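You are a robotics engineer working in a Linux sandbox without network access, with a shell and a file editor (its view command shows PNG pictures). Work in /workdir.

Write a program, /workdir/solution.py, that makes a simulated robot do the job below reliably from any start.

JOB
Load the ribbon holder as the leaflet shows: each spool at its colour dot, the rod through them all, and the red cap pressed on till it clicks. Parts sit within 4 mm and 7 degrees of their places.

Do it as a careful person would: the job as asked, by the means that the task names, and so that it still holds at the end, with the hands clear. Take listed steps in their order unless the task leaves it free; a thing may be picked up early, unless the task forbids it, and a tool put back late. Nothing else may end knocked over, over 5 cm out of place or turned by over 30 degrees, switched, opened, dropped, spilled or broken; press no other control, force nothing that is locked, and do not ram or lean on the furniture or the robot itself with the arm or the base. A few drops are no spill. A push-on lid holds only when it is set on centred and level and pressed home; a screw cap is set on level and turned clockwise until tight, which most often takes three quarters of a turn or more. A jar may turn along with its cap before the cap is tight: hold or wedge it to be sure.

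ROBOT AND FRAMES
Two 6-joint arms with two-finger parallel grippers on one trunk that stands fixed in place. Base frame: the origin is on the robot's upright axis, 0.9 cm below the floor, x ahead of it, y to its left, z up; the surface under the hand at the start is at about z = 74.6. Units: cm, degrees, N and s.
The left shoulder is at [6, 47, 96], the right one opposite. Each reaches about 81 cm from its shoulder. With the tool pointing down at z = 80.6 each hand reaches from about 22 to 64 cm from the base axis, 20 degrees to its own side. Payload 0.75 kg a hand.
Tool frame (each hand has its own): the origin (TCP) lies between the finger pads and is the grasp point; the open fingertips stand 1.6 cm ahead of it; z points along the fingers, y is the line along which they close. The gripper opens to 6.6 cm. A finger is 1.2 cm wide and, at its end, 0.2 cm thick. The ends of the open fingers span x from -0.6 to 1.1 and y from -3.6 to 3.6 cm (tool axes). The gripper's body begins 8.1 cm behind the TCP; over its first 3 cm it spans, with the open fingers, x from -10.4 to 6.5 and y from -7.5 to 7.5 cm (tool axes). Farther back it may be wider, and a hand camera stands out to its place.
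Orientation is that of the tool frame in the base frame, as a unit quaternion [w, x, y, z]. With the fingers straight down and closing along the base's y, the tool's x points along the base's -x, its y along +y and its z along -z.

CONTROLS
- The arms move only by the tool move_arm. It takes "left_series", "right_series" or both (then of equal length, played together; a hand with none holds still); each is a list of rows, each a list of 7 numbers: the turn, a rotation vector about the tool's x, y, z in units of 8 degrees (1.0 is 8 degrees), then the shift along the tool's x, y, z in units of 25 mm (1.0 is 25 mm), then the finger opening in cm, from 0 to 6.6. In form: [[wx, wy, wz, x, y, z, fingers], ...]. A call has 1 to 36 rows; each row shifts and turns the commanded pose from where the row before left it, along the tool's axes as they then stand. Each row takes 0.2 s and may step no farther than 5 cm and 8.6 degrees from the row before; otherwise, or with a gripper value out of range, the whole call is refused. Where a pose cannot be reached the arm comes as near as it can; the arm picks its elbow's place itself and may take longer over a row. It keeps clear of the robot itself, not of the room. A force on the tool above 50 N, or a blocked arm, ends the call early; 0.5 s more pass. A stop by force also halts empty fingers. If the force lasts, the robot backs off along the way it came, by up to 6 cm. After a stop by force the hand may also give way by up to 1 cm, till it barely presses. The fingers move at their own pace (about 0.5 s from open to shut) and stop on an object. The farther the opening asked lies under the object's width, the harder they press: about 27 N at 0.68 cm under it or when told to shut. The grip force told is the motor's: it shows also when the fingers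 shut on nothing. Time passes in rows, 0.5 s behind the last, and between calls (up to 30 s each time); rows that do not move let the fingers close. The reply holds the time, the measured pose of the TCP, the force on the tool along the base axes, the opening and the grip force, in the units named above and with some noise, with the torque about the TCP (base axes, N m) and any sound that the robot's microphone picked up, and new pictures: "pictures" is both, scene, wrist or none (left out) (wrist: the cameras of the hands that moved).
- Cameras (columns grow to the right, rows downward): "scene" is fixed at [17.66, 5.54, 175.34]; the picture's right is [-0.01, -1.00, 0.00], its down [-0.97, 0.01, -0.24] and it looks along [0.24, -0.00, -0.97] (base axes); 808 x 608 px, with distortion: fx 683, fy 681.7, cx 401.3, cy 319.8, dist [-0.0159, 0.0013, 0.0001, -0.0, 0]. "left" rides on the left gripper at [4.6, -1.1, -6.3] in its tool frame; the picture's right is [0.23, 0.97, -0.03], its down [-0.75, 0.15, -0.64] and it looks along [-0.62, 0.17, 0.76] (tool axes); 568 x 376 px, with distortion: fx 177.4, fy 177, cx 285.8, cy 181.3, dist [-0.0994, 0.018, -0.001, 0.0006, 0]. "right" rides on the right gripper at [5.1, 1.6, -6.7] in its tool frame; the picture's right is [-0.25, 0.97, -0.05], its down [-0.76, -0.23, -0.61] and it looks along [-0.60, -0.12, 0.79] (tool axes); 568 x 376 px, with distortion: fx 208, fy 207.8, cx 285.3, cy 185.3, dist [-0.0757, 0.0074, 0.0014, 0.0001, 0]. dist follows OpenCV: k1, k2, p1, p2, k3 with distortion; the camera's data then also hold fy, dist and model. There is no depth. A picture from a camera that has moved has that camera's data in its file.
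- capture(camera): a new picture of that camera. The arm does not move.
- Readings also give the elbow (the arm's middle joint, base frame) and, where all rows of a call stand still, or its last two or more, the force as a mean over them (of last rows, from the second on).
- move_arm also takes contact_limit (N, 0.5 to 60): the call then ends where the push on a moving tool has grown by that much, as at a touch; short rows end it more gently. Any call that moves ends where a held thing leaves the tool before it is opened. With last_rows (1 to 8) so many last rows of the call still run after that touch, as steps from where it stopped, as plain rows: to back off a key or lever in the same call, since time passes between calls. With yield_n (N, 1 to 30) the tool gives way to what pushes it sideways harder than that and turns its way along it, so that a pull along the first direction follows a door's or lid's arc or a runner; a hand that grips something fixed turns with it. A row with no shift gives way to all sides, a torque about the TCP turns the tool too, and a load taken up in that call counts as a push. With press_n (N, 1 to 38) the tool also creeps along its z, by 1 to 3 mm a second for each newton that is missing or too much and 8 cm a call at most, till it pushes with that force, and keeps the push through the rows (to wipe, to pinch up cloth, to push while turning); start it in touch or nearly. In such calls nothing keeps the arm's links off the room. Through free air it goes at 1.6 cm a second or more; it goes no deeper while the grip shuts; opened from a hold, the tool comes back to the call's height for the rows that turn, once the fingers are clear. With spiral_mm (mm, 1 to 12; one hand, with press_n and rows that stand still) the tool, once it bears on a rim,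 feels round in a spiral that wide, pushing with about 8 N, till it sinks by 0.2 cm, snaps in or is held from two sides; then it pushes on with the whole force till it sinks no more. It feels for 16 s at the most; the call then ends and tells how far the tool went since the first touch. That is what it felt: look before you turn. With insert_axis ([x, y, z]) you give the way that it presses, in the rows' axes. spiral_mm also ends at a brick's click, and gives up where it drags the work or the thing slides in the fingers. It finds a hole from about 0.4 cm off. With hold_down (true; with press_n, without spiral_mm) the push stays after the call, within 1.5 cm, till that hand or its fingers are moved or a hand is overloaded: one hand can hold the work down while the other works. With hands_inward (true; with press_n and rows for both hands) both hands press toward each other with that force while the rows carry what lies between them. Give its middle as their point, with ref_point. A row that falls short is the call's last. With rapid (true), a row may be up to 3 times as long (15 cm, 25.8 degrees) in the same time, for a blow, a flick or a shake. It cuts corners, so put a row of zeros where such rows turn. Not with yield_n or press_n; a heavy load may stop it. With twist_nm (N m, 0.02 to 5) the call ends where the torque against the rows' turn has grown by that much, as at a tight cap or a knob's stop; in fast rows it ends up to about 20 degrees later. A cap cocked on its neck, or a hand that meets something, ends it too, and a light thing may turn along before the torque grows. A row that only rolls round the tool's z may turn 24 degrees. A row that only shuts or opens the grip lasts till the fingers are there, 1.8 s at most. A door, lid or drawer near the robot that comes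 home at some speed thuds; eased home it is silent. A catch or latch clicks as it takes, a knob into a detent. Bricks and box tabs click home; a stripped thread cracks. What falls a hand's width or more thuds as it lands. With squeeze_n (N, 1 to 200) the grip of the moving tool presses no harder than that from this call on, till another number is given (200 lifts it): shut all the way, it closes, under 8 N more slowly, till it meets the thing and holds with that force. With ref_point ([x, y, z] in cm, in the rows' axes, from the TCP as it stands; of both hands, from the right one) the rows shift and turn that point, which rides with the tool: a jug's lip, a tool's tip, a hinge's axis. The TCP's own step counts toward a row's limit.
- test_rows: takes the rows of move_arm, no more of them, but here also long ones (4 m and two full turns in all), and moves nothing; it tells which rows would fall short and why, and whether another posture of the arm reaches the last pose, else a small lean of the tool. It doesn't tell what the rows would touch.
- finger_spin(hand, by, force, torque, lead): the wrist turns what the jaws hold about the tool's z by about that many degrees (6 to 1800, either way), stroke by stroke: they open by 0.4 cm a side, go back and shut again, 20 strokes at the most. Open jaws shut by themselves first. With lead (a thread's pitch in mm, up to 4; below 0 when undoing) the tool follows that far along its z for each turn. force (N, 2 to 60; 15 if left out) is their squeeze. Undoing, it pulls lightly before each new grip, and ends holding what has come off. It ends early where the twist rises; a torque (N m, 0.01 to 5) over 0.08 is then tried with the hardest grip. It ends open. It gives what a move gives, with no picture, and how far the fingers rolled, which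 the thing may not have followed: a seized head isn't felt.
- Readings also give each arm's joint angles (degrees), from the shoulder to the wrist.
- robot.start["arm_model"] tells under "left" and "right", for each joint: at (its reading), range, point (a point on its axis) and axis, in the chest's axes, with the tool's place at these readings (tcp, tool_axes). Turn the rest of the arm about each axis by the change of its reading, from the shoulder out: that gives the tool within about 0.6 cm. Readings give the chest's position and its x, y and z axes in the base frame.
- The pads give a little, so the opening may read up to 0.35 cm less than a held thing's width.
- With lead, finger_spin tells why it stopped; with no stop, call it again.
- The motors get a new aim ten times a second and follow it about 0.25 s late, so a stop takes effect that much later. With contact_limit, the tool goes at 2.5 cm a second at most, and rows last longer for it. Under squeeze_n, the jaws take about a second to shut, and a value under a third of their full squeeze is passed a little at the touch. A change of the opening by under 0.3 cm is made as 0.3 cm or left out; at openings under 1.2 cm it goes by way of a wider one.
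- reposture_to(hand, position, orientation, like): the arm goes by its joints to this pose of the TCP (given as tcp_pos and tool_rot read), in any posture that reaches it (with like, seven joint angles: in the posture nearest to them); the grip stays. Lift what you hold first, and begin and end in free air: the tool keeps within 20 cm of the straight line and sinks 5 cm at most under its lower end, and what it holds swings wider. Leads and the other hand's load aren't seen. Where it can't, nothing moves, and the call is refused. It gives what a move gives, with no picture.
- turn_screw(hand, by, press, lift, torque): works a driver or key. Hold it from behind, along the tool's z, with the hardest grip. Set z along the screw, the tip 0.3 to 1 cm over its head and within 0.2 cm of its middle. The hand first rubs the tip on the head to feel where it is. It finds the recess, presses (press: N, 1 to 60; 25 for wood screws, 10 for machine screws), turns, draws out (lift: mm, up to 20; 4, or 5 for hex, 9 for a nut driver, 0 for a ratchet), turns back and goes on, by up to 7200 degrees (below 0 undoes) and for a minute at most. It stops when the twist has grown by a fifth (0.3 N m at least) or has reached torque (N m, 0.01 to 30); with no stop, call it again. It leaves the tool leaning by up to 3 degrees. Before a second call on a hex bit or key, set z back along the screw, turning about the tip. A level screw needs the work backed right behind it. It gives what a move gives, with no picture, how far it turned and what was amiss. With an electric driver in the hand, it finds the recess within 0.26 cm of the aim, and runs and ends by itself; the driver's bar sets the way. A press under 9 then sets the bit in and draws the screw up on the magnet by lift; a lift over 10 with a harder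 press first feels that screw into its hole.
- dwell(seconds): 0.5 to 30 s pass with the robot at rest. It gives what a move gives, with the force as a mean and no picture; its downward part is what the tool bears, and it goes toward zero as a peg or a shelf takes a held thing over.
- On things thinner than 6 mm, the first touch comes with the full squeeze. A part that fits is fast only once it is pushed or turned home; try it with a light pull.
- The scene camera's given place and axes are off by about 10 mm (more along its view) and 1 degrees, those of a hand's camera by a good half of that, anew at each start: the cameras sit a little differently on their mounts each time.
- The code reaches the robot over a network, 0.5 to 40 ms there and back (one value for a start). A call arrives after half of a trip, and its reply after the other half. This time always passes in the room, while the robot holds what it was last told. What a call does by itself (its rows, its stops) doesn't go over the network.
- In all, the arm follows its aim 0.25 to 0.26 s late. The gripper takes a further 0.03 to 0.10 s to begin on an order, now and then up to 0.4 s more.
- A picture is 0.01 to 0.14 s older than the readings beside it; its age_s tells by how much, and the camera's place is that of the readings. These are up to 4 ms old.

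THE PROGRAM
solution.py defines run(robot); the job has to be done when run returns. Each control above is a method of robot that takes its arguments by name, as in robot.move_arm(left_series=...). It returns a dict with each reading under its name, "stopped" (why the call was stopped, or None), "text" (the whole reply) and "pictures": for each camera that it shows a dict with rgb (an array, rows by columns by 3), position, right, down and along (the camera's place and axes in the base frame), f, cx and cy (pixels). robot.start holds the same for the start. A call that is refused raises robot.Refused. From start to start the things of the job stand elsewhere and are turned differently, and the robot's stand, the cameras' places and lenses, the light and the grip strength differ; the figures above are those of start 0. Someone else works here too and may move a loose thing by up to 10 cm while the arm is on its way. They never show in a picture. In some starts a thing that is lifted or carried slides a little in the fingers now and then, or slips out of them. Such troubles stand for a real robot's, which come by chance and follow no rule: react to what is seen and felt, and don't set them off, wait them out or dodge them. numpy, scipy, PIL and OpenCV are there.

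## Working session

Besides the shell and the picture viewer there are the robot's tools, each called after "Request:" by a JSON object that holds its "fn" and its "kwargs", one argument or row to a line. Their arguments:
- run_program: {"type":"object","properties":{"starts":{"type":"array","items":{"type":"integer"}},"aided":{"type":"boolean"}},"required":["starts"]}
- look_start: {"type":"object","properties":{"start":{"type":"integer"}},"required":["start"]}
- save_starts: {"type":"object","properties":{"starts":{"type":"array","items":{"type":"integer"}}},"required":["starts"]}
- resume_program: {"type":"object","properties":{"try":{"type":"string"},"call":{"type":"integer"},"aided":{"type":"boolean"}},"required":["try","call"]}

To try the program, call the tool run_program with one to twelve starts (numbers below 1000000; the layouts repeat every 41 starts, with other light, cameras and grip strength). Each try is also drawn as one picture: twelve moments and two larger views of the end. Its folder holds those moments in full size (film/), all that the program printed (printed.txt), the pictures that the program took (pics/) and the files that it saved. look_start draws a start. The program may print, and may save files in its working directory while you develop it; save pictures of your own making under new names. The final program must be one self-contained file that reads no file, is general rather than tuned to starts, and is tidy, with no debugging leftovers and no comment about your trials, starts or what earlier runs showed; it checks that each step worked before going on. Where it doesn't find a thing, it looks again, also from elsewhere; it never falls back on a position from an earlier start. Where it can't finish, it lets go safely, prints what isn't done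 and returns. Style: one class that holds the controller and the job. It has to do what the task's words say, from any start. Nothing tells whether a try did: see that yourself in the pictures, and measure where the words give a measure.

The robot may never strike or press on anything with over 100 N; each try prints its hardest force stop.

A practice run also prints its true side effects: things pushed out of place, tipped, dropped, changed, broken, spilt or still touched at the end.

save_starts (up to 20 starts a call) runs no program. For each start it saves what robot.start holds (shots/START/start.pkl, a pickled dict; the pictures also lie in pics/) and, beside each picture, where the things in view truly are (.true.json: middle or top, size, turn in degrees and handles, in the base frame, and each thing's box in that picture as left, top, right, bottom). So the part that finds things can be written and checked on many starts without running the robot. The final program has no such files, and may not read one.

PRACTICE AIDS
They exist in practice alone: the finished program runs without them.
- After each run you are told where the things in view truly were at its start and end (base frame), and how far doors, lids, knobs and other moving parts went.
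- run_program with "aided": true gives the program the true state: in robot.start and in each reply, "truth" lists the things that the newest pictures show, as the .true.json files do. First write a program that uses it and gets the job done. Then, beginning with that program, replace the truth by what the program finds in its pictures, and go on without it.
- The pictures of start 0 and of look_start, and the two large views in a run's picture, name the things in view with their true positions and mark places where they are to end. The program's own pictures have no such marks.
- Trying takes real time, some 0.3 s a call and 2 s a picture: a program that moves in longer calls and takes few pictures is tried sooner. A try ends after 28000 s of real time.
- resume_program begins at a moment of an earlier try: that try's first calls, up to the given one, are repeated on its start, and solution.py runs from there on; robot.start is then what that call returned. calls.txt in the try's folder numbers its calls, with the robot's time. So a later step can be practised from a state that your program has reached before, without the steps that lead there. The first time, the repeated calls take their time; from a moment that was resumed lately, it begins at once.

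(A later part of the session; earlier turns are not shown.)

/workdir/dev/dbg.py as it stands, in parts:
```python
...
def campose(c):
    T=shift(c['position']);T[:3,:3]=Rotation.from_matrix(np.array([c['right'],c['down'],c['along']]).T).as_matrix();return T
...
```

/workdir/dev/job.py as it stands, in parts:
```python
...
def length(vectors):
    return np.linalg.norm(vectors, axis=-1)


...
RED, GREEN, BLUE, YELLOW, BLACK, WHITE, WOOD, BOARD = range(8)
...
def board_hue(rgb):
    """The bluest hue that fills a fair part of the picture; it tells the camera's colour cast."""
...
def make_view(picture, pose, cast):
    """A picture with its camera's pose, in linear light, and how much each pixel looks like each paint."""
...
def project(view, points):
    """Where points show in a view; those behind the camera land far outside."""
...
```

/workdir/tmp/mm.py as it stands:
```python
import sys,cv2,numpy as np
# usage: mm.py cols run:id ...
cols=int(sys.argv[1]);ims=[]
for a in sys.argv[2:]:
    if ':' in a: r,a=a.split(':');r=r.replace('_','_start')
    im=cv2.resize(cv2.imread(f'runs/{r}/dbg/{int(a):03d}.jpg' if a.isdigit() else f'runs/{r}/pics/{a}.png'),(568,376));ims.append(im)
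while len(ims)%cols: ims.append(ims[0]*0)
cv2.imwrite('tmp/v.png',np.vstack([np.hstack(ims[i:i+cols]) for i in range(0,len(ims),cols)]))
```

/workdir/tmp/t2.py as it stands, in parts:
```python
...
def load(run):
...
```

```bash
cd /workdir && grep -n "!!" runs/012_start2/log.txt | head; n=$(grep -n "press_cap(" runs/012_start2/log.txt | head -1 | cut -d: -f1); sed -n "$((n-16)),$((n+48))p" runs/012_start2/log.txt | cut -c1-200
```

```text
722:  [363] !! None {'heard': 'snap'}
            fit 149 c332 holder 91 0.99 at [50.73 -0.94 76.06] ax -82.9/0.1 d [-0.35 -0.06 -0.09 -0.18  0.04 -0.09] err [-0.57 -0.04  0.4 ] true yaw -83.0 tilt 0
          [332] look_at(left,[51.75 -8.94 80.06],19,90,-45)
            [332] travel(left,[53.08 -2.85 89.05]) ..333 miss [-0.03  0.05  0.15] [-1.36  0.02 -1.1 ] F [-15.7, 11.0, 0.5]
            fit 150 c334 holder 102 0.89 at [50.77 -1.02 76.26] ax -82.9/-0.1 d [ 0.4   0.13 -0.01  0.09  0.03  0.2 ] err [-0.53 -0.12  0.6 ] true yaw -83.0 tilt 0
          fit 151 c334 cap 66 0.79 at [ 52.17 -13.6   79.82] ax -82.2/0.0 d [ 0.    0.18  0.43 -0.08 -0.01 -0.32] err [-0.53 -0.1   0.52] true yaw 7.0 tilt 90
      ~[335] rod end cap [52.7, -13.5, 79.3] -> [52.6, -11.4, 79.8] yaw 6.0 tilt 89
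        [334] settle(right,[ 52.17 -12.33  81.14],[ 0.12 -0.99 -0.  ],.,5) ..335 miss [-0.03 -0.09  0.04] [ 0.04 -0.31 -0.17] F [-10.7, -5.4, 2.5]
      [335] pick(left,rod,.,[49.66  7.77 80.85])
        [335] travel(left,[49.22 11.17 85.77]) ..336 miss [-0.21  0.36 -0.06] [1.   0.46 0.65] F [4.4, -2.8, 1.1]
          fit 152 c337 holder 60 0.86 at [50.73 -1.09 76.27] ax -82.8/0.0 d [-0.08 -0.1   0.06  0.06 -0.05  0.01] err [-0.57 -0.19  0.6 ] true yaw -83.0 tilt 0
        [337] slide(left,[49.29 10.27 84.53]) ..338 miss [ 0.17 -0.19  0.7 ] [0.26 0.62 0.88] F [-6.6, 4.5, 2.0]
        [338] settle(left,[49.4   9.41 83.3 ],[-0.11  0.85  1.23],0.15) ..340 miss [-0.07  0.09  0.09] [-0.08  0.05  0.4 ] F [-7.0, 6.2, 2.9]
          fit 153 c341 holder 43 0.91 at [50.78 -1.11 76.23] ax -82.7/-0.1 d [-0.1   0.1   0.15  0.02  0.04 -0.03] err [-0.52 -0.21  0.57] true yaw -83.0 tilt 0
        [341] slide(left,[49.54  8.53 82.05],0.50) ..342 miss [-0.07 -0.02 -0.04] [ 0.   -0.18 -0.02] F [-8.9, 5.8, 1.9]
        [342] slide(left,[49.65  7.68 80.82],0.50) ..343 miss [-0.04  0.06 -0.01] [ 0.   -0.2  -0.04] F [-8.5, 6.9, 3.3]
        [343] open_to(left,0.96,0.40) -> 2.0
      [344] press_cap()
PRESS 2.3 [0.21 2.28] [ 0.    0.58  0.04 -0.01] [-0.31  0.17 -0.04  0.03] [-3.3, 2.6, 3.1] [-9.0, -5.5, 2.2]
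      ~[346] rod end cap [52.6, -11.4, 79.8] -> [52.6, -11.1, 79.6] yaw 6.0 tilt 90
PRESS 2.0 [0.25 2.03] [-0.07  0.76  0.08  0.02] [-0.05 -0.19  0.04 -0.15] [-0.4, 2.0, 2.6] [-10.3, -6.2, 2.9]
PRESS 1.7 [0.24 1.73] [-0.05  0.62  0.05  0.  ] [ 0.02 -0.06 -0.07 -0.11] [-4.0, 3.1, 2.1] [-8.0, -5.0, 1.6]
      ~[348] rod end cap [52.5, -10.8, 79.6] -> [52.6, -10.4, 79.8] yaw 6.0 tilt 90
PRESS 1.4 [0.26 1.36] [-0.08  0.81  0.09 -0.  ] [ 0.19 -0.11  0.09  0.09] [2.5, -1.6, 2.0] [-9.9, -6.4, 2.7]
PRESS 1.1 [0.24 1.18] [-0.09  0.45  0.03 -0.01] [ 0.    0.18  0.08 -0.04] [-1.7, 1.1, 0.9] [-9.2, -4.9, 1.8]
PRESS 0.8 [0.21 0.87] [-0.09  0.4   0.03 -0.01] [-0.09  0.16 -0.02 -0.03] [-2.1, 0.6, 2.4] [-9.3, -6.1, 1.6]
PRESS 0.5 [0.2  0.56] [-0.06  0.52  0.07 -0.03] [-0.03 -0.19  0.09  0.  ] [-2.6, 1.3, 2.5] [0.1, -0.7, 1.2]
PRESS 0.2 [0.2  0.43] [-0.06  0.52  0.09 -0.02] [ 0.01 -0.34  0.11  0.02] [0.9, 0.2, 1.9] [-6.3, -3.8, 1.3]
PRESS -0.1 [0.25 0.28] [-0.08  0.76  0.05 -0.06] [-0.04 -0.35  0.09  0.05] [5.2, -1.1, 3.5] [-8.6, -6.6, 1.0]
PRESS -0.4 [0.23 0.22] [-0.14  0.99  0.02 -0.06] [-0.13 -0.    0.16  0.  ] [-0.4, 0.6, 2.0] [-11.5, -7.7, 1.8]
PRESS -0.7 [0.16 0.12] [ 0.11  0.97  0.03 -0.07] [-0.14 -0.05  0.2  -0.05] [-2.6, 2.5, 3.1] [5.5, -1.9, 3.9]
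PRESS -1.0 [0.15 0.1 ] [ 0.21  0.91  0.04 -0.07] [-0.14 -0.2   0.2  -0.09] [-0.8, 1.7, 3.3] [7.8, -0.7, 3.8]
PRESS -1.3 [0.15 0.09] [ 0.17  0.35  0.05 -0.07] [-0.03 -0.25  0.18 -0.09] [0.6, 0.2, 2.8] [4.5, -4.4, 2.3]
PRESS -1.6 [0.15 0.07] [ 0.08  0.22  0.06 -0.06] [ 0.2  -0.5   0.17 -0.1 ] [3.3, -0.6, 3.5] [8.2, -1.7, 2.1]
PRESS -1.9 [0.15 0.09] [ 0.07  0.12  0.06 -0.06] [-0.07 -0.58  0.11 -0.15] [6.9, -1.5, 3.6] [-1.8, -7.4, 1.1]
PRESS -2.2 [0.15 0.08] [-0.1   0.3   0.05 -0.06] [-0.21 -0.02  0.01  0.02] [7.6, -2.1, 1.7] [-7.4, -10.9, 0.6]
PRESS -2.5 [0.15 0.05] [ 0.01  0.89  0.05 -0.08] [-0.43 -0.05  0.16  0.1 ] [4.8, -0.8, 2.1] [-0.2, -7.0, 1.1]
PRESS -2.8 [0.11 0.01] [ 0.2   0.97  0.05 -0.09] [-0.25 -0.12  0.18  0.07] [6.3, -1.2, 1.9] [-5.5, -11.1, 3.0]
  [363] !! None {'heard': 'snap'}
PRESS -3.1 [-0.09 -0.25] [ 0.18  0.61  0.12 -0.05] [ 0.27 -0.01  0.15  0.07] [-0.9, 2.8, 2.8] [4.0, -6.0, 2.9]
        [363] relax(left,right)
      press_cap -> True
      [364] release(right)
        [364] open_to(right,3.63,0.31) -> 3.61
        [365] slide(right,[ 52.11 -11.03  85.85]) ..366 miss [ 0.09 -0.18 -0.71] [ 0.17 -1.06 -0.07] F [0.6, 1.1, -4.3]
      [366] release(left)
        [366] open_to(left,3.60,0.31) -> 3.56
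        [367] slide(left,[49.61  9.   85.49]) ..368 miss [ 0.07  0.6  -0.06] [-0.37 -0.13 -0.23] F [7.3, -5.1, -4.2]
    [368] missing()
      [368] find(holder)
        [368] look_at(right,[50.77 -1.02 78.11],20)
          [368] travel(right,[51.63 -5.54 88.81]) ..370 miss [ 0.17 -0.   -0.49] [-0.08 -0.68 -0.27] F [-12.1, -8.9, -0.1]
          fit 154 c371 holder 137 0.90 at [50.9  -0.98 76.13] ax -82.4/0.0 d [-0.13 -0.11  0.49 -0.03  0.13 -0.13] err [-0.6  -0.18  0.47] true yaw -82.0 tilt 0
      find -> .
        fit 155 c371 cap 0 0.00 at [51.99 -9.15 80.13] ax -82.4/0.0 d [-0. -0.  0.  0. -0.  0.] err [-0.61 -0.25  0.53] true yaw 8.0 tilt 90
        fit 156 c371 rod 26 1.00 at [49.87  6.86 80.47] ax -82.4/-0.0 d [-0.    0.06  0.02  0.17  0.02  0.35] err [-0.49 -0.41  0.87] true yaw 8.0 tilt 90
    missing -> ['cap']
    [371] fit_cap()
      [371] find(cap)
        [371] look_at(right,[51.99 -9.15 78.11],20)
          [371] travel(right,[ 52.85 -13.67  88.81]) ..372 miss [ 0.38 -0.05 -0.1 ] [-0.22  0.92  0.44] F [13.6, 6.1, -2.4]
          fit 157 c373 cap 0 0.00 at [51.99 -9.15 80.13] ax -82.4/0.0 d [-0. -0.  0.  0. -0.  0.] err [-0.61 -0.25  0.53] true yaw 8.0 tilt 90
          fit 158 c373 cap 0 0.00 at [52.14 -8.76 77.51] ax -90.0/0.0 d [0. 0. 0. 0. 0. 0.] err [-0.46  0.14 -2.09] true yaw 8.0 tilt 90
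          fit 159 c373 cap 0 0.00 at [51.99 -9.19 80.13] ax -82.4/0.0 d [-0. -0.  0.  0.  0.  0.] err [-0.61 -0.29  0.53] true yaw 8.0 tilt 90
        [375] look_at(right,[ 54.49 -11.76  78.11],22)
          [375] travel(right,[ 55.53 -16.62  90.78]) ..376 miss [-0.07  0.43  0.36] [-0.51  0.3  -0.02] F [-2.7, -2.8, 1.1]
```

```bash
cd /workdir && for s in 012_start10 012_start17 012_start4 012_start6 010_start3 010_start5 010_start11 010_start15 010_start31 010_start35 009_start0 009_start7 009_start13 009_start14 009_start19; do echo $s; grep -B1 -A1 "snap" runs/$s/log.txt | cut -c1-170 | grep PRESS; done
```

```text
012_start10
PRESS -1.9 [-0.34 -0.14] [-0.16 -0.68  0.19 -0.06] [-0.12  0.05  0.2  -0.03] [-10.5, 16.6, 6.0] [-9.1, -16.0, 8.2]
PRESS -2.2 [-0.35 -0.17] [ 0.   -0.36  0.21 -0.07] [-0.04 -0.24  0.22 -0.05] [-8.7, 17.5, 8.5] [-4.4, -14.1, 9.0]
012_start17
PRESS -1.7 [-0.23 -0.18] [-0.03 -0.37  0.16  0.12] [-0.03 -0.18  0.28 -0.05] [-2.3, 12.0, 2.9] [-12.7, -26.0, 13.4]
PRESS -2.0 [-0.29 -0.34] [ 0.21 -0.56  0.22  0.14] [-0.21 -0.31  0.34 -0.05] [-2.8, 11.6, 1.2] [-10.5, -25.2, 10.5]
012_start4
PRESS -2.3 [-0.18 -0.14] [-0.49 -0.12  0.31 -0.01] [-0.25 -0.39  0.19 -0.07] [1.8, 8.7, 2.1] [-6.7, -18.6, 8.1]
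PRESS -2.6 [-0.24 -0.31] [-0.13  0.24  0.3  -0.07] [-0.07 -0.67  0.24 -0.06] [-4.1, 14.3, 1.1] [-7.2, -18.2, 6.1]
012_start6
PRESS -1.6 [0.07 0.01] [-0.33 -0.48 -0.03  0.1 ] [-0.21 -0.08  0.15 -0.04] [8.0, -2.3, 1.9] [-12.8, -15.0, 3.4]
PRESS -1.9 [ 0.04 -0.11] [-0.4  -0.3  -0.03  0.12] [-0.23 -0.2   0.12 -0.02] [9.1, -1.0, 1.8] [-12.9, -15.9, 4.4]
010_start3
PRESS -2.6 [-0.24 -0.12] [-0.18  0.45  0.39  0.04] [-0.34 -0.18  0.32  0.01] [1.9, 6.0, -0.1] [-4.8, -12.7, 4.6]
PRESS -2.9 [-0.28 -0.27] [-0.27  0.57  0.46  0.05] [ 0.33 -0.11  0.38  0.06] [0.6, 6.8, 0.0] [1.2, -11.0, 2.9]
010_start5
PRESS -1.4 [-0.06 -0.03] [-0.28  0.95  0.22  0.02] [-0.2  -0.5   0.29 -0.04] [6.2, 0.2, 0.3] [-3.2, -8.5, 3.7]
PRESS -1.7 [-0.07 -0.14] [-0.16  0.76  0.16  0.02] [ 0.08 -0.09  0.18 -0.05] [0.5, 5.5, 0.4] [-5.0, -10.2, 2.7]
010_start11
PRESS -0.8 [-0.3  -0.03] [ 0.17 -0.22  0.1  -0.07] [-0.42 -0.12  0.12 -0.1 ] [3.4, 0.6, 0.7] [-8.1, -13.0, 6.8]
PRESS -1.1 [-0.32 -0.16] [ 0.24 -0.2   0.11 -0.07] [ 0.03  0.07  0.12 -0.09] [0.6, 3.6, 0.6] [-6.6, -12.2, 8.2]
010_start15
PRESS -2.1 [ 0.03 -0.09] [-0.02 -0.19 -0.05 -0.1 ] [-0.01 -0.38  0.19 -0.12] [-4.8, 11.3, 3.2] [-3.9, -15.0, 2.0]
PRESS -2.4 [ 0.12 -0.11] [-0.38 -0.24  0.06 -0.02] [-0.12 -0.42  0.18 -0.08] [-4.4, 14.3, 2.7] [-5.9, -18.0, 2.8]
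010_start31
PRESS -1.4 [-0.07 -0.04] [ 0.17  0.07  0.27 -0.07] [ 0.05 -0.38  0.37  0.05] [2.2, 3.0, 0.6] [2.2, -5.2, 2.8]
PRESS -1.7 [-0.04 -0.09] [ 0.27 -0.19  0.23 -0.07] [ 0.21 -0.36  0.24 -0.02] [3.7, 1.8, 0.3] [-5.0, -8.8, 2.5]
010_start35
PRESS -2.9 [-0.49 -0.4 ] [-0.3  -0.33  0.29  0.03] [-0.07 -0.8   0.27 -0.1 ] [-4.2, 13.9, 10.4] [-2.2, -16.8, 3.6]
PRESS -3.2 [-0.42 -0.45] [-0.62 -0.33  0.27  0.05] [-0.25 -0.31  0.24 -0.09] [-4.9, 14.1, 8.8] [-1.2, -18.1, 7.2]
009_start0
PRESS -0.9 [-0.02  0.02] [-0.26 -0.15  0.2   0.07] [-0.17 -0.42  0.1  -0.07] [5.9, -0.6, 0.8] [-12.0, -14.7, 5.7]
PRESS -1.2 [-0.03 -0.09] [-0.64 -0.15  0.21  0.07] [-0.07 -0.14  0.15 -0.04] [2.8, -0.1, 0.4] [-7.5, -13.0, 7.4]
009_start7
PRESS -2.3 [-0.38 -0.24] [-0.05 -0.28  0.05  0.03] [-0.11 -0.04  0.09 -0.03] [-8.1, 12.3, 3.8] [-4.5, -11.8, 2.5]
PRESS -2.6 [-0.33 -0.28] [-0.08 -0.52  0.16  0.04] [-0.1   0.17  0.08 -0.02] [-2.5, 10.8, 4.8] [-7.7, -15.8, 3.3]
009_start13
PRESS -2.6 [-0.62 -0.26] [-0.25 -0.75  0.14  0.06] [-0.19 -0.21  0.27 -0.03] [-8.5, 11.7, -0.3] [-2.9, -10.9, 3.3]
PRESS -2.9 [-0.56 -0.31] [-0.4  -0.39  0.33  0.12] [-0.06 -0.47  0.35 -0.01] [-4.6, 12.4, 2.0] [-1.5, -11.2, 2.1]
009_start14
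PRESS -1.1 [-0.09  0.1 ] [-0.23  0.16 -0.2  -0.06] [-0.39 -0.09  0.19 -0.05] [3.1, 1.8, 2.8] [-8.2, -11.0, 5.0]
PRESS -1.4 [-0.09 -0.01] [-0.33  0.26 -0.19 -0.07] [-0.15 -0.06  0.19 -0.03] [5.1, 1.9, 3.0] [-10.6, -12.7, 4.2]
009_start19
PRESS -2.9 [-0.32 -0.19] [ 0.17 -0.02  0.31  0.11] [ 0.05 -0.77  0.4  -0.03] [-9.6, 19.4, 7.0] [-2.8, -14.5, 4.5]
PRESS -3.2 [-0.24 -0.21] [0.1  0.01 0.3  0.1 ] [-0.02 -0.39  0.35 -0.01] [-6.0, 19.0, 7.0] [-2.3, -18.3, 4.5]
```

```bash
cd /workdir && rm -f tmp/v.png && python3 tmp/mm.py 2 012_2:154 155 157 151 && cat dev/p6_look.py
```

```text
    # ------------------------------------------------------------ looking

    def picture(self, hand):
        self.reply = self.robot.move_arm(**{hand + '_series': [[0.0] * 6 + [float(self.arms[hand].opening)]]}, pictures='wrist')
        return self.reply['pictures'][hand]

    def look(self, hand):
        view = make_view(self.picture(hand), self.pose(hand) @ self.arms[hand].mount, self.casts[hand])
        view.hand, view.reading = hand, self.reading(hand)
        view.blinds = sum((placed(finger_shape(self.width(side)), self.pose(side)) for side in SIDE), [])
        return view

    def overview(self):
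        picture = self.robot.capture(camera='scene')['pictures']['scene']
        return make_view(picture, camera_pose(picture), self.casts['scene'])

    def viewpoint(self, hand, place, reach, heading, lean=-30, roll=0):
        """A pose, as near to these angles as the arm allows, that shows a place above the fingertips."""
        camera = self.arms[hand].mount[:3, 3]
        spot = camera + reach * turn(-20 * Y)[:3, 2] - 0.1 * reach * camera[1] * Y
        solids = self.solids()
        for change in sorted(grid((8, 3, 2), 1) * [15, 10, 12], key=lambda change: length(change * [0.5, 1, 1])):
            pose = tool(place, *(change + [heading, lean, roll])) @ shift(-spot)
            if angle(pose[:3, 2], -Z) < 62 and leeway(hand, pose) > 6 and self.clearance(hand, pose, solids) > 2.5:
                return pose
        return None

    def look_at(self, hand, place, reach, *angles):
        pose = self.viewpoint(hand, place, reach, *(angles or [90 * SIDE[hand]]))
        if pose is None:
            return None
        self.arms[hand].opening = OPEN
        self.travel(hand, pose)
        return self.look(hand)

    def middle(self, name, pose=None):
        inside = (ROD_LENGTH / 2 - KNOB_HALF) * X * (name == ROD)
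        return carry(self.poses[name] if pose is None else pose, inside * self.scale)

    def whereabouts(self):
        """The poses of the parts, with those in the hands where the hands have them."""
        return {**self.poses, **{arm.load: self.pose(hand) @ arm.grip for hand, arm in self.arms.items() if arm.load is not None}}

    def screens(self, name):
        """The other parts, which may hide this one."""
        return sum((placed(self.shapes[other], pose) for other, pose in self.whereabouts().items() if other != name), [])

    def dots_shown(self, view, holder):
        """How much more the view shows the dots than bare wood, where they would be at this pose of the holder."""
        points = carry(holder, np.array([dot_place(slot) for slot in range(5)]) * self.scale)
        pixels = project(view, points)
        seen = in_sight(view, points + 0.1 * Z, placed(self.shapes[HOLDER], holder))
        return (likeness(view, np.array(self.order), pixels) - likeness(view, WOOD, pixels)) @ seen

    def spot(self, view, name):
        """First guesses at a part's pose from anywhere in a view, but not from the leaflet's pictures."""
        floor, form = self.board[2, 3], self.shapes[name]
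        if name == HOLDER:
            return [max((pose, pose @ turn(180 * Z)), key=lambda pose: self.dots_shown(view, pose))
                    for pose in spot_holder(view, form, [floor])]
        if name == ROD:
            guesses = spot_rod(view, form, floor + 1.6)
        elif name == CAP:
            guesses = spot_drum(view, form, floor + 1.4, CAP_SLANTS)
        else:
            guesses = spot_ring(view, name, floor + SPOOL_HALF) + spot_drum(view, form, floor + SPOOL_RADIUS, SPOOL_SLANTS)
        taken, leaflet = self.screens(name) + TRUNK, placed(LEAFLET, self.board)
        guesses = [guess for guess in guesses if distance(taken, guess[:3, 3]) > 0 and distance(leaflet, guess[:3, 3]) > -3]
        if name in THREADED and self.fitted:
            half = THREADED[name] / 2 * self.poses[HOLDER][:3, 0]
            guesses.append(search(view, form, shift(half) @ self.seat(name), np.linspace(-half, half, 80), taken)[0])
        return guesses

    def measure(self, view, name, guess, slack=0.6):
        """Fits a part that lies near a guess, and notes its pose.  Tells whether it is there."""
        form, solids = self.shapes[name], self.screens(name)
        spread = {HOLDER: [0.5, 0.5, 5, 1, 1, 0.3], ROD: [0.01, 1, 5, 1, 1, 0.5], CAP: [0.01, 1, 6, 1, 1, 0.5]}.get(name, [0.01, 6, 6, 1, 1, 1])
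        start, _ = search(view, form, guess, grid((slack, slack, min(slack, 0.6)), slack / 6), solids)
        found = fit([view], form, guess, np.array(spread), solids, start=start)
        plain = name == CAP and coloured(view, carry(found.pose, grid((0.5, 0.5, 0.5), 0.25)), RED) > 0.6
        if found.share < (0.25 if plain else 0.55) or found.count < {HOLDER: 35, CAP: 14, ROD: 12}.get(name, 20):
            return False
        self.poses[name] = found.pose
        return True

    def confirm(self, hand, name, slack):
        """A part's pose as a hand sees it now; it has to be near where it was.  What hangs in the holder goes with it."""
        guide = HOLDER if self.threaded(name) else name
        relative = inverse(self.poses[guide]) @ self.poses[name]
        if not self.measure(self.look(hand), guide, self.poses[guide], slack):
            raise RuntimeError(f'the {title(guide)} is not where it was')
        self.poses[name] = self.poses[guide] @ relative
        return self.poses[name]

    def see(self, view, name):
        """Notes a part's pose if it is anywhere in a view.  Where a part lies, the leaflet is not."""
        if not (name in self.poses and self.measure(view, name, self.poses[name])
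                or any(self.measure(view, name, guess) for guess in self.spot(view, name))):
            return False
        for planes, _ in self.leaflet:
            gaps = planes @ self.poses[name][:, 3]
            planes[gaps.argmax(), 3] += max(0, SPOOL_RADIUS + 1.6 - gaps.max())
        return True

    def study_cap(self):
        """Finds out from slanted views which way the cap's hole points."""
        place = np.r_[self.middle(CAP)[:2], self.board[2, 3] + 1.4]
        stations = [('left', 90, -58), ('left', -30, 25), ('right', 30, 25), ('right', -90, -58)]
        views = list(filter(None, (self.look_at(hand, place, 16, *angles) for hand, *angles in stations)))
        choices = []
        for slant in CAP_SLANTS:
            found = [search(view, self.shapes[CAP], shift(place) @ slant, grid((1.4, 1.4, 0), 0.1), self.screens(CAP), 1.2) for view in views]
            choices.append((sum(score + hole_shown(view, pose) for view, (pose, score) in zip(views, found)), found))
        found = max(choices, key=lambda choice: choice[0])[1]
        if sum(self.measure(view, CAP, pose) for view, (pose, _) in zip(views, found)) < 2:
            raise RuntimeError('the cap is not seen clearly')

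    def find(self, name):
        """Looks for a part: where it was last, where the scene camera shows it, then all over the table.  Gives the view."""
        def places():
            if name in self.poses:
                yield self.middle(name), 20
            self.park(*SIDE)
            for guess in self.spot(self.overview(), name):
                yield self.middle(name, guess), 22
            for x, y in product((0, -20, -40, 20, 40), (-6, 12)):
                yield carry(self.board, (x, y, 0)), 28

        for place, reach in places():
            place[2] = self.board[2, 3] + 2
            views = (self.look_at(hand, place, reach) for hand in sorted(SIDE, key=lambda hand: length(place - shoulder(hand))))
            view = next(filter(None, views), None)
            if view and self.see(view, name):
                if name == CAP and not self.threaded(CAP):
                    self.study_cap()
                return view
        self.poses.pop(name, None)
        raise RuntimeError(f'the {title(name)} is nowhere to be seen')
```

View /workdir/tmp/v.png

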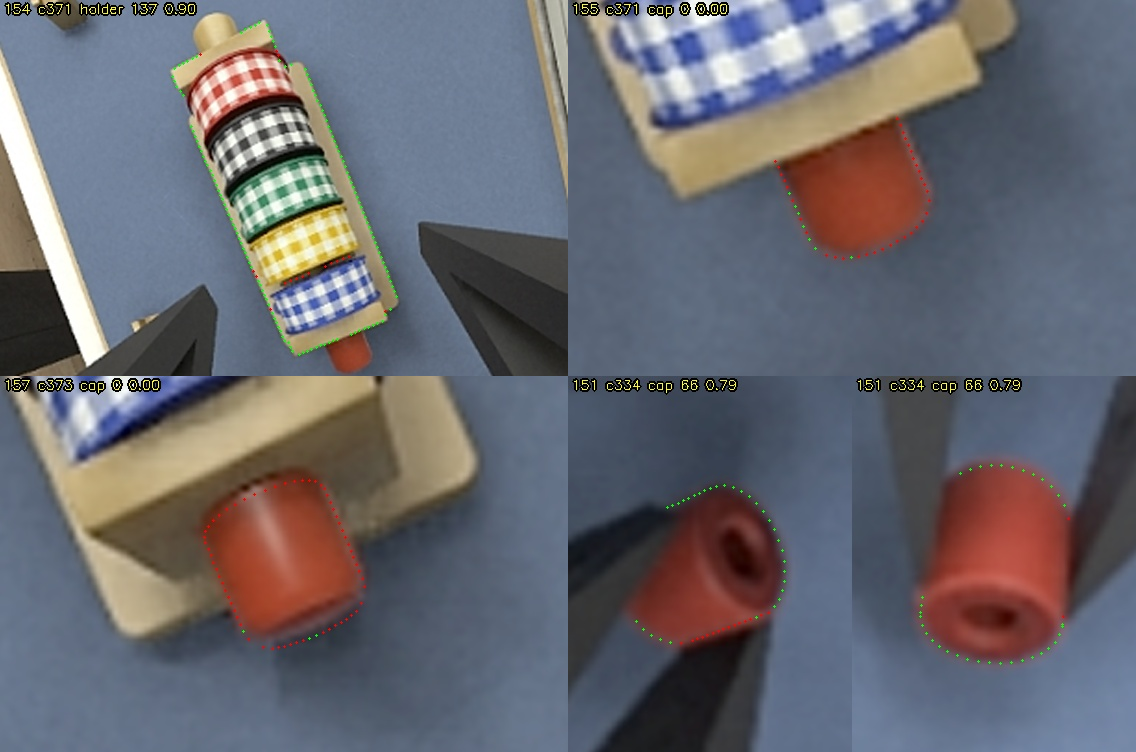

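```bash
cd /workdir && cat dev/p3_vision.py
```

```text
# ---------------------------------------------------------------- pictures

# Each paint's range of hues, as log(red / blue) and log(green / the others), taken from the board's hue.
HUES = np.array([[[0.75, -0.25], [1.6, -0.75]], [[0.2, 0.22], [0.0, 0.8]], [[-0.3, -0.1], [-1.2, -0.2]],
                 [[1.25, 0.25], [2.4, 0.7]], [[0.3, 0.0], [0.42, 0.02]], [[0.3, 0.0], [0.42, 0.02]],
                 [[0.6, 0.03], [1.1, 0.08]], [[-0.03, 0.0], [0.05, 0.0]]], np.float32)


def tones(rgb):
    red, green, blue = np.log(cv2.GaussianBlur(rgb.astype(np.float32), (0, 0), 0.8) + 12).transpose(2, 0, 1)
    return np.dstack([red - blue, green - (red + blue) / 2, (red + green + blue) / 3])


def board_hue(rgb):
    """The bluest hue that fills a fair part of the picture; it tells the camera's colour cast."""
    tone = tones(rgb).reshape(-1, 3)
    hues = tone[(abs(tone[:, 1]) < 0.2) & (tone[:, 2] > 4), :2]
    counts, bins = np.histogram(hues[:, 0], 100, (-0.8, 0.2))
    share = ndimage.uniform_filter1d(counts / len(tone), 5) * 5
    peak = bins[np.argmax((share > 0.012) & (share == ndimage.maximum_filter1d(share, 25)))]
    return np.median(hues[np.argsort(abs(hues[:, 0] - peak))[:len(tone) // 80]], 0)


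def camera_pose(picture):
    pose = shift(picture['position'])
    pose[:3, :3] = Rotation.from_matrix(np.transpose([picture['right'], picture['down'], picture['along']])).as_matrix()
    return pose


def make_view(picture, pose, cast):
    """A picture with its camera's pose, in linear light, and how much each pixel looks like each paint."""
    tone = tones(picture['rgb'])
    hue = tone[..., :2] - np.float32(cast)
    gaps = []
    for start, end in HUES:
        part = np.clip((hue - start) @ (end - start) / length(end - start) ** 2, 0, 1)
        gaps.append(length(hue - start - part[..., None] * (end - start)))
    on_board = gaps[BOARD] <= max(0.05, gaps[BOARD].min())
    brightness = tone[..., 2] - np.percentile(tone[..., 2][on_board], 65)
    gaps[WHITE] += np.maximum(0.25 - brightness, 0)
    gaps[BLACK] += np.maximum(brightness + 0.1, 0)
    return SimpleNamespace(pose=pose, paints=1 / (1 + np.array(gaps) / 0.15), hue=hue, brightness=brightness,
                           light=(picture['rgb'].astype(np.float32) / 255) ** 2.2, blinds=[],
                           focal=np.array([picture['f'], picture.get('fy', picture['f'])]),
                           centre=np.array([picture['cx'], picture['cy']]), dist=picture.get('dist', [0] * 5))


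def project(view, points):
    """Where points show in a view; those behind the camera land far outside."""
    x, y, depth = np.moveaxis(carry(inverse(view.pose), points), -1, 0)
    x, y = x / np.maximum(depth, 1e-3), y / np.maximum(depth, 1e-3)
    k1, k2, p1, p2, _ = view.dist
    square = np.minimum(x * x + y * y, 4)
    radial = 1 + k1 * square + k2 * square ** 2
    bent = np.stack([x * radial + 2 * p1 * x * y + p2 * (square + 2 * x * x),
                     y * radial + 2 * p2 * x * y + p1 * (square + 2 * y * y)], -1)
    return np.where(((depth > 0.5) & (square < 4))[..., None], bent * view.focal + view.centre, -1e4)


def sample(image, pixels):
    flat = pixels.reshape(-1, pixels.shape[-2], 2).astype(np.float32)
    parts = [cv2.remap(image, flat[i:i + 30000], None, cv2.INTER_LINEAR) for i in range(0, len(flat), 30000)]
    return np.concatenate(parts).reshape(pixels.shape[:-1] + image.shape[2:])


def likeness(view, paint, pixels):
    """How much the view looks like a paint (or a paint for each pixel) at these pixels; 0 outside it."""
    column, row = np.moveaxis(np.rint(pixels).astype(int), -1, 0)
    rows, columns = view.brightness.shape
    within = (row >= 0) & (row < rows) & (column >= 0) & (column < columns)
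    return view.paints[paint, row * within, column * within] * within


def coloured(view, points, paint):
    """The share of some points that show this paint rather than any other."""
    return np.mean(likeness(view, np.arange(len(HUES))[:, None], project(view, points)).argmax(0) == paint)


def placed(form, pose):
    return [(planes @ inverse(pose), paint) for planes, paint in form.solids]


def distance(solids, points):
    return np.min([(points @ planes[:, :3].T + planes[:, 3]).max(-1) for planes, _ in solids], 0)


def entry(planes, eye, points):
    """Where the rays from the eye (0) through the points (1) enter a solid; infinite where they miss it."""
    rate = (points - eye) @ planes[:, :3].T
    reach = -(planes[:, :3] @ eye + planes[:, 3]) / np.where(abs(rate) < 1e-9, 1e-9, rate)
    first, last = np.where(rate < 0, reach, 0).max(-1), np.where(rate >= 0, reach, np.inf).min(-1)
    return np.where(first < last, first, np.inf)


def in_sight(view, points, solids=()):
    pixels = project(view, points)
    seen = ((pixels > 4) & (pixels < np.subtract(view.brightness.shape[::-1], 5))).all(-1)
    for planes, _ in [*view.blinds, *solids]:
        seen &= entry(planes, view.pose[:3, 3], points) > 1
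    return seen


def outline(view, form, pose, solids=()):
    """The edges that a shape at a pose shows in a view: points (its own frame), pixels, normals, paints, kinds."""
    core, face, other, (radius, paint, kind) = *np.split(form.edges[:, :9], 3, 1), form.edges[:, 9:].T
    eye = view.pose[:3, 3]
    sight = carry(inverse(pose), eye) - core
    along = unit(np.cross(face, other))
    normal = unit(np.cross(along, sight))
    normal *= np.sign((normal * (face + other)).sum(1))[:, None]
    toward = sight - along * (sight * along).sum(1)[:, None]
    normal = unit(normal + toward * (radius / length(toward) ** 2)[:, None])
    facing = (unit(sight) * face).sum(1)
    rim = kind == OUTLINE
    shown = np.where(rim, facing * (sight * other).sum(1) < 0, facing > 0.25)
    normal = np.where(rim[:, None], normal, other)
    points = core + radius[:, None] * normal
    beside = carry(pose, points + 0.12 * normal + 0.03 * face * ~rim[:, None])
    shown &= in_sight(view, carry(pose, points), solids)
    for planes, backdrop in [*placed(form, pose), *solids]:
        shown &= entry(planes, eye, beside) > np.where(rim & (paint == backdrop), 1e9, 1)
    pixels = project(view, carry(pose, points))
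    across = unit(project(view, carry(pose, points + 0.01 * along)) - pixels)[:, ::-1] * [-1, 1]
    across *= np.sign(((project(view, carry(pose, points + 0.01 * normal)) - pixels) * across).sum(1))[:, None]
    return points[shown], pixels[shown], across[shown], paint[shown].astype(int), kind[shown]


def search(view, form, pose, shifts, solids=(), gap=2.5):
    """The pose, among these shifts, where the view shows the shape's paints inside its outline and not outside."""
    points, _, across, paint, _ = outline(view, form, pose, solids)
    pixels = project(view, carry(pose, points) + shifts[:, None])
    scores = (likeness(view, paint, pixels - gap * across) - likeness(view, paint, pixels + gap * across)).sum(1)
    scores = scores / max(len(points), 1) - 0.01 * length(shifts)
    return shift(shifts[scores.argmax()]) @ pose, scores.max()


def find_edges(view, pixels, across, paint, kind, reach):
    """How far along its normal each sample's edge lies, to a fraction of a pixel, and whether there is one."""
    steps = np.arange(-reach - 3, reach + 3.1, 0.5)
    lines = pixels[:, None] + steps[:, None] * across[:, None]
    aside = (across[:, ::-1] * [-1, 1])[:, None]
    light = sum(sample(view.light, lines + k * aside) for k in (-1, 0, 1)) / 3
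    like = likeness(view, paint[:, None], lines)
    own = unit((light * like[..., None] ** 4).sum(1))[:, None]
    change = ndimage.gaussian_filter1d(light, 1.8, 1, 1, mode='nearest')
    slope = length(change - 0.8 * own * (change * own).sum(2)[..., None])  # mere shading counts for little
    crest = -2 * ndimage.gaussian_filter1d(length(light), 2.8, 1, 2, mode='nearest')
    ridge = (kind == RIDGE)[:, None]
    signal = np.where(ridge, crest, slope)
    fitting = np.where(ridge, like, np.roll(like, 5, 1) - np.roll(like, -5, 1))
    peaks = (signal >= np.roll(signal, 1, 1)) & (signal >= np.roll(signal, -1, 1)) & (abs(steps) <= reach)
    contrast = signal / (length(light) + 0.02)
    score = (peaks & (fitting > 0.12) & (contrast > 0.01)) * fitting * np.sqrt(abs(contrast)) * np.exp(-(steps / reach) ** 2 / 2)
    rows, best = np.arange(len(pixels)), score.argmax(1)
    before, top, after = (signal[rows, best + k] for k in (-1, 0, 1))
    return steps[best] + 0.25 * (before - after) / np.minimum(before - 2 * top + after, -1e-9), score[rows, best] > 0


def fit(views, form, guess, spread, solids=(), reaches=(8, 5, 3, 2), start=None):
    """Fits a shape's pose to the edges in some views.

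    `spread` tells how far the guess may be off: turns and shifts along its own axes and, if there is a seventh
    figure, a stretch along its x.  Gives the pose, the count of samples that found their edge, and their share.
    """
    def varied(step):
        return stepped(guess, step) @ np.diag([1 + sum(step[6:]), 1, 1, 1])

    def misses(step):
        return np.concatenate([((project(view, carry(varied(step), points)) - pixels) * across).sum(1)
                               for view, points, pixels, across in matches])

    step = np.zeros(len(spread))
    if start is not None:
        step[:6] = step_between(guess, start)
    for reach in reaches:
        matches, sought = [], 0
        for view in views:
            points, pixels, across, paint, kind = outline(view, form, varied(step), solids)
            sought += len(points)
            if len(points):
                offset, found = find_edges(view, pixels, across, paint, kind, reach)
                matches.append((view, points[found], (pixels + offset[:, None] * across)[found], across[found]))
        if sum(len(match[1]) for match in matches) < 8:
            return SimpleNamespace(pose=guess, count=0, share=0.0)
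        for _ in range(4):
            miss = misses(step)
            slopes = np.array([misses(step + 1e-3 * change) - miss for change in np.diag(spread)]) * 1e3
            weighted = slopes / (1 + (4 * miss / reach) ** 2) / (reach / 2) ** 2
            step -= spread * np.linalg.solve(weighted @ slopes.T + np.eye(len(step)), weighted @ miss + step / spread)
    count = int((abs(misses(step)) < 1).sum())
    return SimpleNamespace(pose=varied(step), count=count, share=count / sought)
```

```bash
cd /workdir && cat dev/dbg.py | head -30; sed -n 1,40p dev/p2_shapes.py; cat > tmp/caphue.py <<'E'
import sys; sys.path.insert(0,'/workdir/dev')
from dbg import *
import glob
for d in sorted(glob.glob('runs/0[01][0-9]_start*/log.pkl')):
    if d[5:8] not in('009','010','012'): continue
    L=pickle.load(open(d,'rb'));casts={c:board_hue(p['rgb']) for c,p in L[0][2]['pictures'].items()}
    if d.endswith('012_start2/log.pkl'):
        print([t for t in L[371][2]['truth'] if 'cap' in t['name']]);print(casts)
        v=make_view(L[371][2]['pictures']['right'],np.eye(4),casts['right'])
        print(np.round(v.hue[352,325:380:2],2).T);print(L[371][2]['pictures']['right']['rgb'][352,325:380:4].T)
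E
OMP_NUM_THREADS=1 python3 tmp/caphue.py
```

```text
import sys,json,pickle,os
sys.path.insert(0,'/workdir/dev')
from job import *
import job
np.set_printoptions(precision=2,suppress=True,linewidth=200)
def campose(c):
    T=shift(c['position']);T[:3,:3]=Rotation.from_matrix(np.array([c['right'],c['down'],c['along']]).T).as_matrix();return T
def readpose(d,h):
    q=d[h+'_tool_rot'];T=shift(d[h+'_tcp_pos']);T[:3,:3]=Rotation.from_quat(list(q[1:])+[q[0]]).as_matrix();return T
def start(st): return pickle.load(open(f'/workdir/shots/{st}/start.pkl','rb'))
def truth(st):
    T={}
    for h in('left','right','scene'):
        for t in json.load(open(f'/workdir/shots/{st}/pics/000_{h}.true.json'))['things']: T[t['name']]=t
    return T
def draw(view,items,solids=(),size=(440,300),k=None,text='',gam=.8,centre=None):
    """items: [(form,pose)]"""
    O=[outline(view,f,p,solids) for f,p in items];U=np.vstack([o[1] for o in O]+[np.empty((0,2))])
    H,W=view.brightness.shape
    if len(U)==0: U=np.array([[0,0],[W,H]])
    c=(U.min(0)+U.max(0))/2 if centre is None else np.array(centre,float)
    if k is None: k=min(6,(np.array(size)/(U.max(0)-U.min(0)+24)).min())
    o=c-np.array(size)/2/k
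    im=cv2.warpAffine((255*view.light[:,:,::-1]**(gam/2.2)).astype(np.uint8),np.array([[k,0,-k*o[0]],[0,k,-k*o[1]]]),size,flags=cv2.INTER_CUBIC)
    for pts,px,ac,pa,ki in O:
        if not len(px): continue
        off,ok=find_edges(view,px,ac,pa,ki,2)
        for u,f,g in zip(px,off,ok): cv2.circle(im,tuple(np.rint((u-o)*k).astype(int).tolist()),1,(0,255,0) if g and abs(f)<1 else (0,0,255),-1)
    cv2.putText(im,text,(3,13),0,.45,(0,0,0),3);cv2.putText(im,text,(3,13),0,.45,(0,255,255),1)
    return im
# ---------------------------------------------------------------- shapes

RED, GREEN, BLUE, YELLOW, BLACK, WHITE, WOOD, BOARD = range(8)
COLOURS = {RED: 'red', GREEN: 'green', BLUE: 'blue', YELLOW: 'yellow', BLACK: 'black'}
HOLDER, ROD, CAP = 'holder', 'rod', 'cap'  # the spools go by their colours
OUTLINE, PAINTED, RIDGE = range(3)

# Sizes of the parts at scale 1; the scales along and across their axes are measured.
BASE = np.array([7.61, 3.637, 1.032])
WALL_IN, WALL_OUT, WALL_SIDE, WALL_TOP = 6.087, 7.055, 2.316, 5.814
PITCH, DIVIDER_SIDE, DIVIDER_TOP = 2.481, 2.2, 2.44
DOT_Y, DOT_RADIUS, HOLE_Z, SEAT_Z = -2.942, 0.483, 3.92, 3.82
SPOOL_RADIUS, SPOOL_HALF, RING_RADIUS, BORE_RADIUS = 2.593, 1.06, 1.59, 0.957
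ROD_LENGTH, ROD_RADIUS, KNOB_HALF, KNOB_RADIUS = 17.63, 0.375, 1.0, 1.059
CAP_HALF, CAP_RADIUS, CAP_DEPTH = 1.056, 1.059, 1.4
ROD_HOME = ROD_LENGTH - 2 * KNOB_HALF
THREADED = {ROD: -ROD_HOME, CAP: CAP_DEPTH}  # how far from its seat each of them first touches
FINGERTIP = 1.6
BASE_BEVEL, WALL_BEVEL = 0.13, 0.11


def title(name):
    return COLOURS[name] + ' spool' if name in COLOURS else name


def edge(points, face, other, paint, kind=OUTLINE, radius=0.0):
    """Samples of an edge between two faces, a row each: point, both normals, rounding, paint and kind."""
    return np.hstack([*np.broadcast_arrays(points, face, other), np.tile([radius, paint, kind], (len(points), 1))])


def spokes(count):
    angles = (np.arange(count) + 0.5) * 2 * np.pi / count
    return np.outer(np.cos(angles), Y) + np.outer(np.sin(angles), Z)


def shape(edges=(), corners=(), paint=WOOD):
    """Edges to look for in a picture, and convex solids (planes, paint) that hide what lies behind them."""
    solids = [(np.unique(ConvexHull(points).equations.round(6), axis=0), paint) for points in corners]
    return SimpleNamespace(edges=np.vstack([np.empty((0, 12)), *edges]), solids=solids)

[{'name': 'rod end cap', 'centre': [52.6, -8.9, 79.6], 'size': [2.1, 2.1, 2.1], 'yaw': 8.0, 'tilt': 90, 'foot_top_z': [78.4, 80.9]}]
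{'scene': array([-0.29, -0.1 ], dtype=float32), 'right': array([-0.33, -0.02], dtype=float32), 'left': array([-0.39, -0.04], dtype=float32)}
[[0.4  0.4  0.4  0.4  0.41 0.41 0.4  0.4  0.4  0.4  0.4  0.41 0.41 0.41 0.41 0.41 0.41 0.42 0.41 0.41 0.41 0.41 0.41 0.41 0.41 0.42 0.42 0.42]
 [0.05 0.06 0.06 0.06 0.05 0.05 0.05 0.05 0.05 0.05 0.05 0.05 0.06 0.05 0.06 0.06 0.06 0.06 0.06 0.06 0.06 0.06 0.06 0.06 0.06 0.06 0.06 0.06]]
[[237 239 241 239 238 239 238 239 234 233 231 228 227 225]
 [236 238 238 237 237 238 236 237 232 232 229 228 225 223]
 [220 221 223 221 221 222 218 220 213 214 212 211 208 205]]
```

```bash
cd /workdir && cat > tmp/caphue.py <<'E'
import sys; sys.path.insert(0,'/workdir/dev')
from dbg import *
import glob
out=[]
for d in sorted(glob.glob('runs/0[01][0-9]_start*/log.pkl')):
    if d[5:8] not in('009','010','012'): continue
    L=pickle.load(open(d,'rb'));casts={c:board_hue(p['rgb']) for c,p in L[0][2]['pictures'].items()}
    res={'left':[],'right':[]}
    for n,(name,k,r) in enumerate(L):
        t=[t for t in r.get('truth') or [] if 'cap' in t['name']]
        for h,p in (r.get('pictures') or {}).items():
            if h=='scene' or not t or len(res[h])>12: continue
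            c=np.array(t[0]['centre'],float)
            if length(c-p['position'])>22: continue
            v=make_view(p,campose(p),casts[h]);u=project(v,c).astype(int)
            m=(v.hue[...,0]>.8)&(v.hue[...,1]<-0.03);w=np.zeros_like(m);w[max(0,u[1]-25):u[1]+25,max(0,u[0]-25):u[0]+25]=1
            m=ndimage.binary_erosion(m&w,iterations=3)
            if m.sum()>60: res[h].append([*np.median(v.hue[m],0),np.median(v.paints[RED][m])])
    for h in res:
        a=np.array(res[h]);print(d[5:-8],h,len(a),casts[h],np.median(a,0),a[:,2].min().round(2))
E
OMP_NUM_THREADS=1 python3 tmp/caphue.py
```

```text
009_start0 left 13 [-0.24  0.02] [ 1.19 -0.55  0.8 ] 0.77
009_start0 right 13 [-0.32  0.06] [ 1.17 -0.44  0.76] 0.71
009_start13 left 8 [-0.26  0.02] [ 1.39 -0.58  0.76] 0.72
009_start13 right 13 [-0.36  0.02] [ 1.42 -0.52  0.59] 0.56
009_start14 left 3 [-0.24 -0.01] [ 1.16 -0.54  0.77] 0.71
009_start14 right 13 [-0.24 -0.02] [ 1.22 -0.48  0.84] 0.79
009_start19 left 6 [-0.27  0.05] [ 1.16 -0.46  0.81] 0.78
009_start19 right 13 [-0.41 -0.03] [ 1.26 -0.33  0.42] 0.39
009_start27 left 13 [-0.31 -0.05] [ 1.37 -0.35  0.41] 0.4
009_start27 right 13 [-0.36 -0.08] [ 1.4  -0.24  0.31] 0.29
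009_start7 left 6 [-0.39 -0.  ] [ 1.45 -0.55  0.61] 0.6
009_start7 right 13 [-0.24  0.05] [ 1.16 -0.54  0.77] 0.75
010_start11 left 4 [-0.73  0.05] [ 1.17 -0.47  0.8 ] 0.78
010_start11 right 13 [-0.36 -0.07] [ 1.18 -0.39  0.59] 0.54
010_start15 left 4 [-0.33  0.01] [ 1.25 -0.47  0.7 ] 0.7
010_start15 right 5 [-0.26  0.06] [ 1.08 -0.48  0.81] 0.71
010_start3 left 5 [-0.4   0.01] [ 1.26 -0.45  0.65] 0.63
010_start3 right 13 [-0.29  0.02] [ 1.18 -0.31  0.47] 0.47
010_start31 left 6 [-0.26  0.06] [ 1.22 -0.61  0.67] 0.65
010_start31 right 13 [-0.32  0.04] [ 1.24 -0.6   0.73] 0.7
010_start35 left 7 [-0.4   0.03] [ 1.13 -0.43  0.81] 0.77
010_start35 right 11 [-0.38  0.06] [ 1.13 -0.48  0.95] 0.91
010_start5 left 3 [-0.38 -0.04] [ 1.24 -0.44  0.65] 0.64
010_start5 right 13 [-0.49  0.05] [ 1.09 -0.54  0.64] 0.62
012_start10 left 4 [-0.34  0.01] [ 1.22 -0.5   0.85] 0.84
012_start10 right 13 [-0.34  0.04] [ 1.22 -0.52  0.94] 0.91
012_start17 left 4 [-0.4   0.03] [ 1.21 -0.51  0.81] 0.81
012_start17 right 13 [-0.35  0.03] [ 1.4  -0.47  0.53] 0.51
012_start2 left 13 [-0.39 -0.04] [ 1.38 -0.31  0.36] 0.34
012_start2 right 13 [-0.33 -0.02] [ 1.55 -0.21  0.25] 0.24
012_start4 left 9 [-0.37 -0.  ] [ 1.52 -0.42  0.38] 0.35
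012_start4 right 13 [-0.34 -0.  ] [ 1.36 -0.51  0.63] 0.61
012_start6 left 5 [-0.33 -0.08] [ 1.3  -0.34  0.43] 0.42
012_start6 right 13 [-0.25 -0.03] [ 1.15 -0.46  0.87] 0.81
012_start9 left 2 [-0.34 -0.02] [ 1.17 -0.46  0.81] 0.81
012_start9 right 3 [-0.46 -0.01] [ 1.27 -0.45  0.63] 0.58
```

Request:
{"fn": "save_starts", "kwargs": {
  "starts": [41,42,43,44,45,46,47,48,49,50,51,52,53,54,55,56,57,58,68,72]
}}

```text
shots/41: start.pkl, pics/000_scene.true.json, pics/000_right.true.json, pics/000_left.true.json
shots/42: start.pkl, pics/000_scene.true.json, pics/000_right.true.json, pics/000_left.true.json
shots/43: start.pkl, pics/000_scene.true.json, pics/000_right.true.json, pics/000_left.true.json
shots/44: start.pkl, pics/000_scene.true.json, pics/000_right.true.json, pics/000_left.true.json
shots/45: start.pkl, pics/000_scene.true.json, pics/000_right.true.json, pics/000_left.true.json
shots/46: start.pkl, pics/000_scene.true.json, pics/000_right.true.json, pics/000_left.true.json
shots/47: start.pkl, pics/000_scene.true.json, pics/000_right.true.json, pics/000_left.true.json
shots/48: start.pkl, pics/000_scene.true.json, pics/000_right.true.json, pics/000_left.true.json
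shots/49: start.pkl, pics/000_scene.true.json, pics/000_right.true.json, pics/000_left.true.json
shots/50: start.pkl, pics/000_scene.true.json, pics/000_right.true.json, pics/000_left.true.json
shots/51: start.pkl, pics/000_scene.true.json, pics/000_right.true.json, pics/000_left.true.json
shots/52: start.pkl, pics/000_scene.true.json, pics/000_right.true.json, pics/000_left.true.json
shots/53: start.pkl, pics/000_scene.true.json, pics/000_right.true.json, pics/000_left.true.json
shots/54: start.pkl, pics/000_scene.true.json, pics/000_right.true.json, pics/000_left.true.json
shots/55: start.pkl, pics/000_scene.true.json, pics/000_right.true.json, pics/000_left.true.json
shots/56: start.pkl, pics/000_scene.true.json, pics/000_right.true.json, pics/000_left.true.json
shots/57: start.pkl, pics/000_scene.true.json, pics/000_right.true.json, pics/000_left.true.json
shots/58: start.pkl, pics/000_scene.true.json, pics/000_right.true.json, pics/000_left.true.json
shots/68: start.pkl, pics/000_scene.true.json, pics/000_right.true.json, pics/000_left.true.json
shots/72: start.pkl, pics/000_scene.true.json, pics/000_right.true.json, pics/000_left.true.json
```

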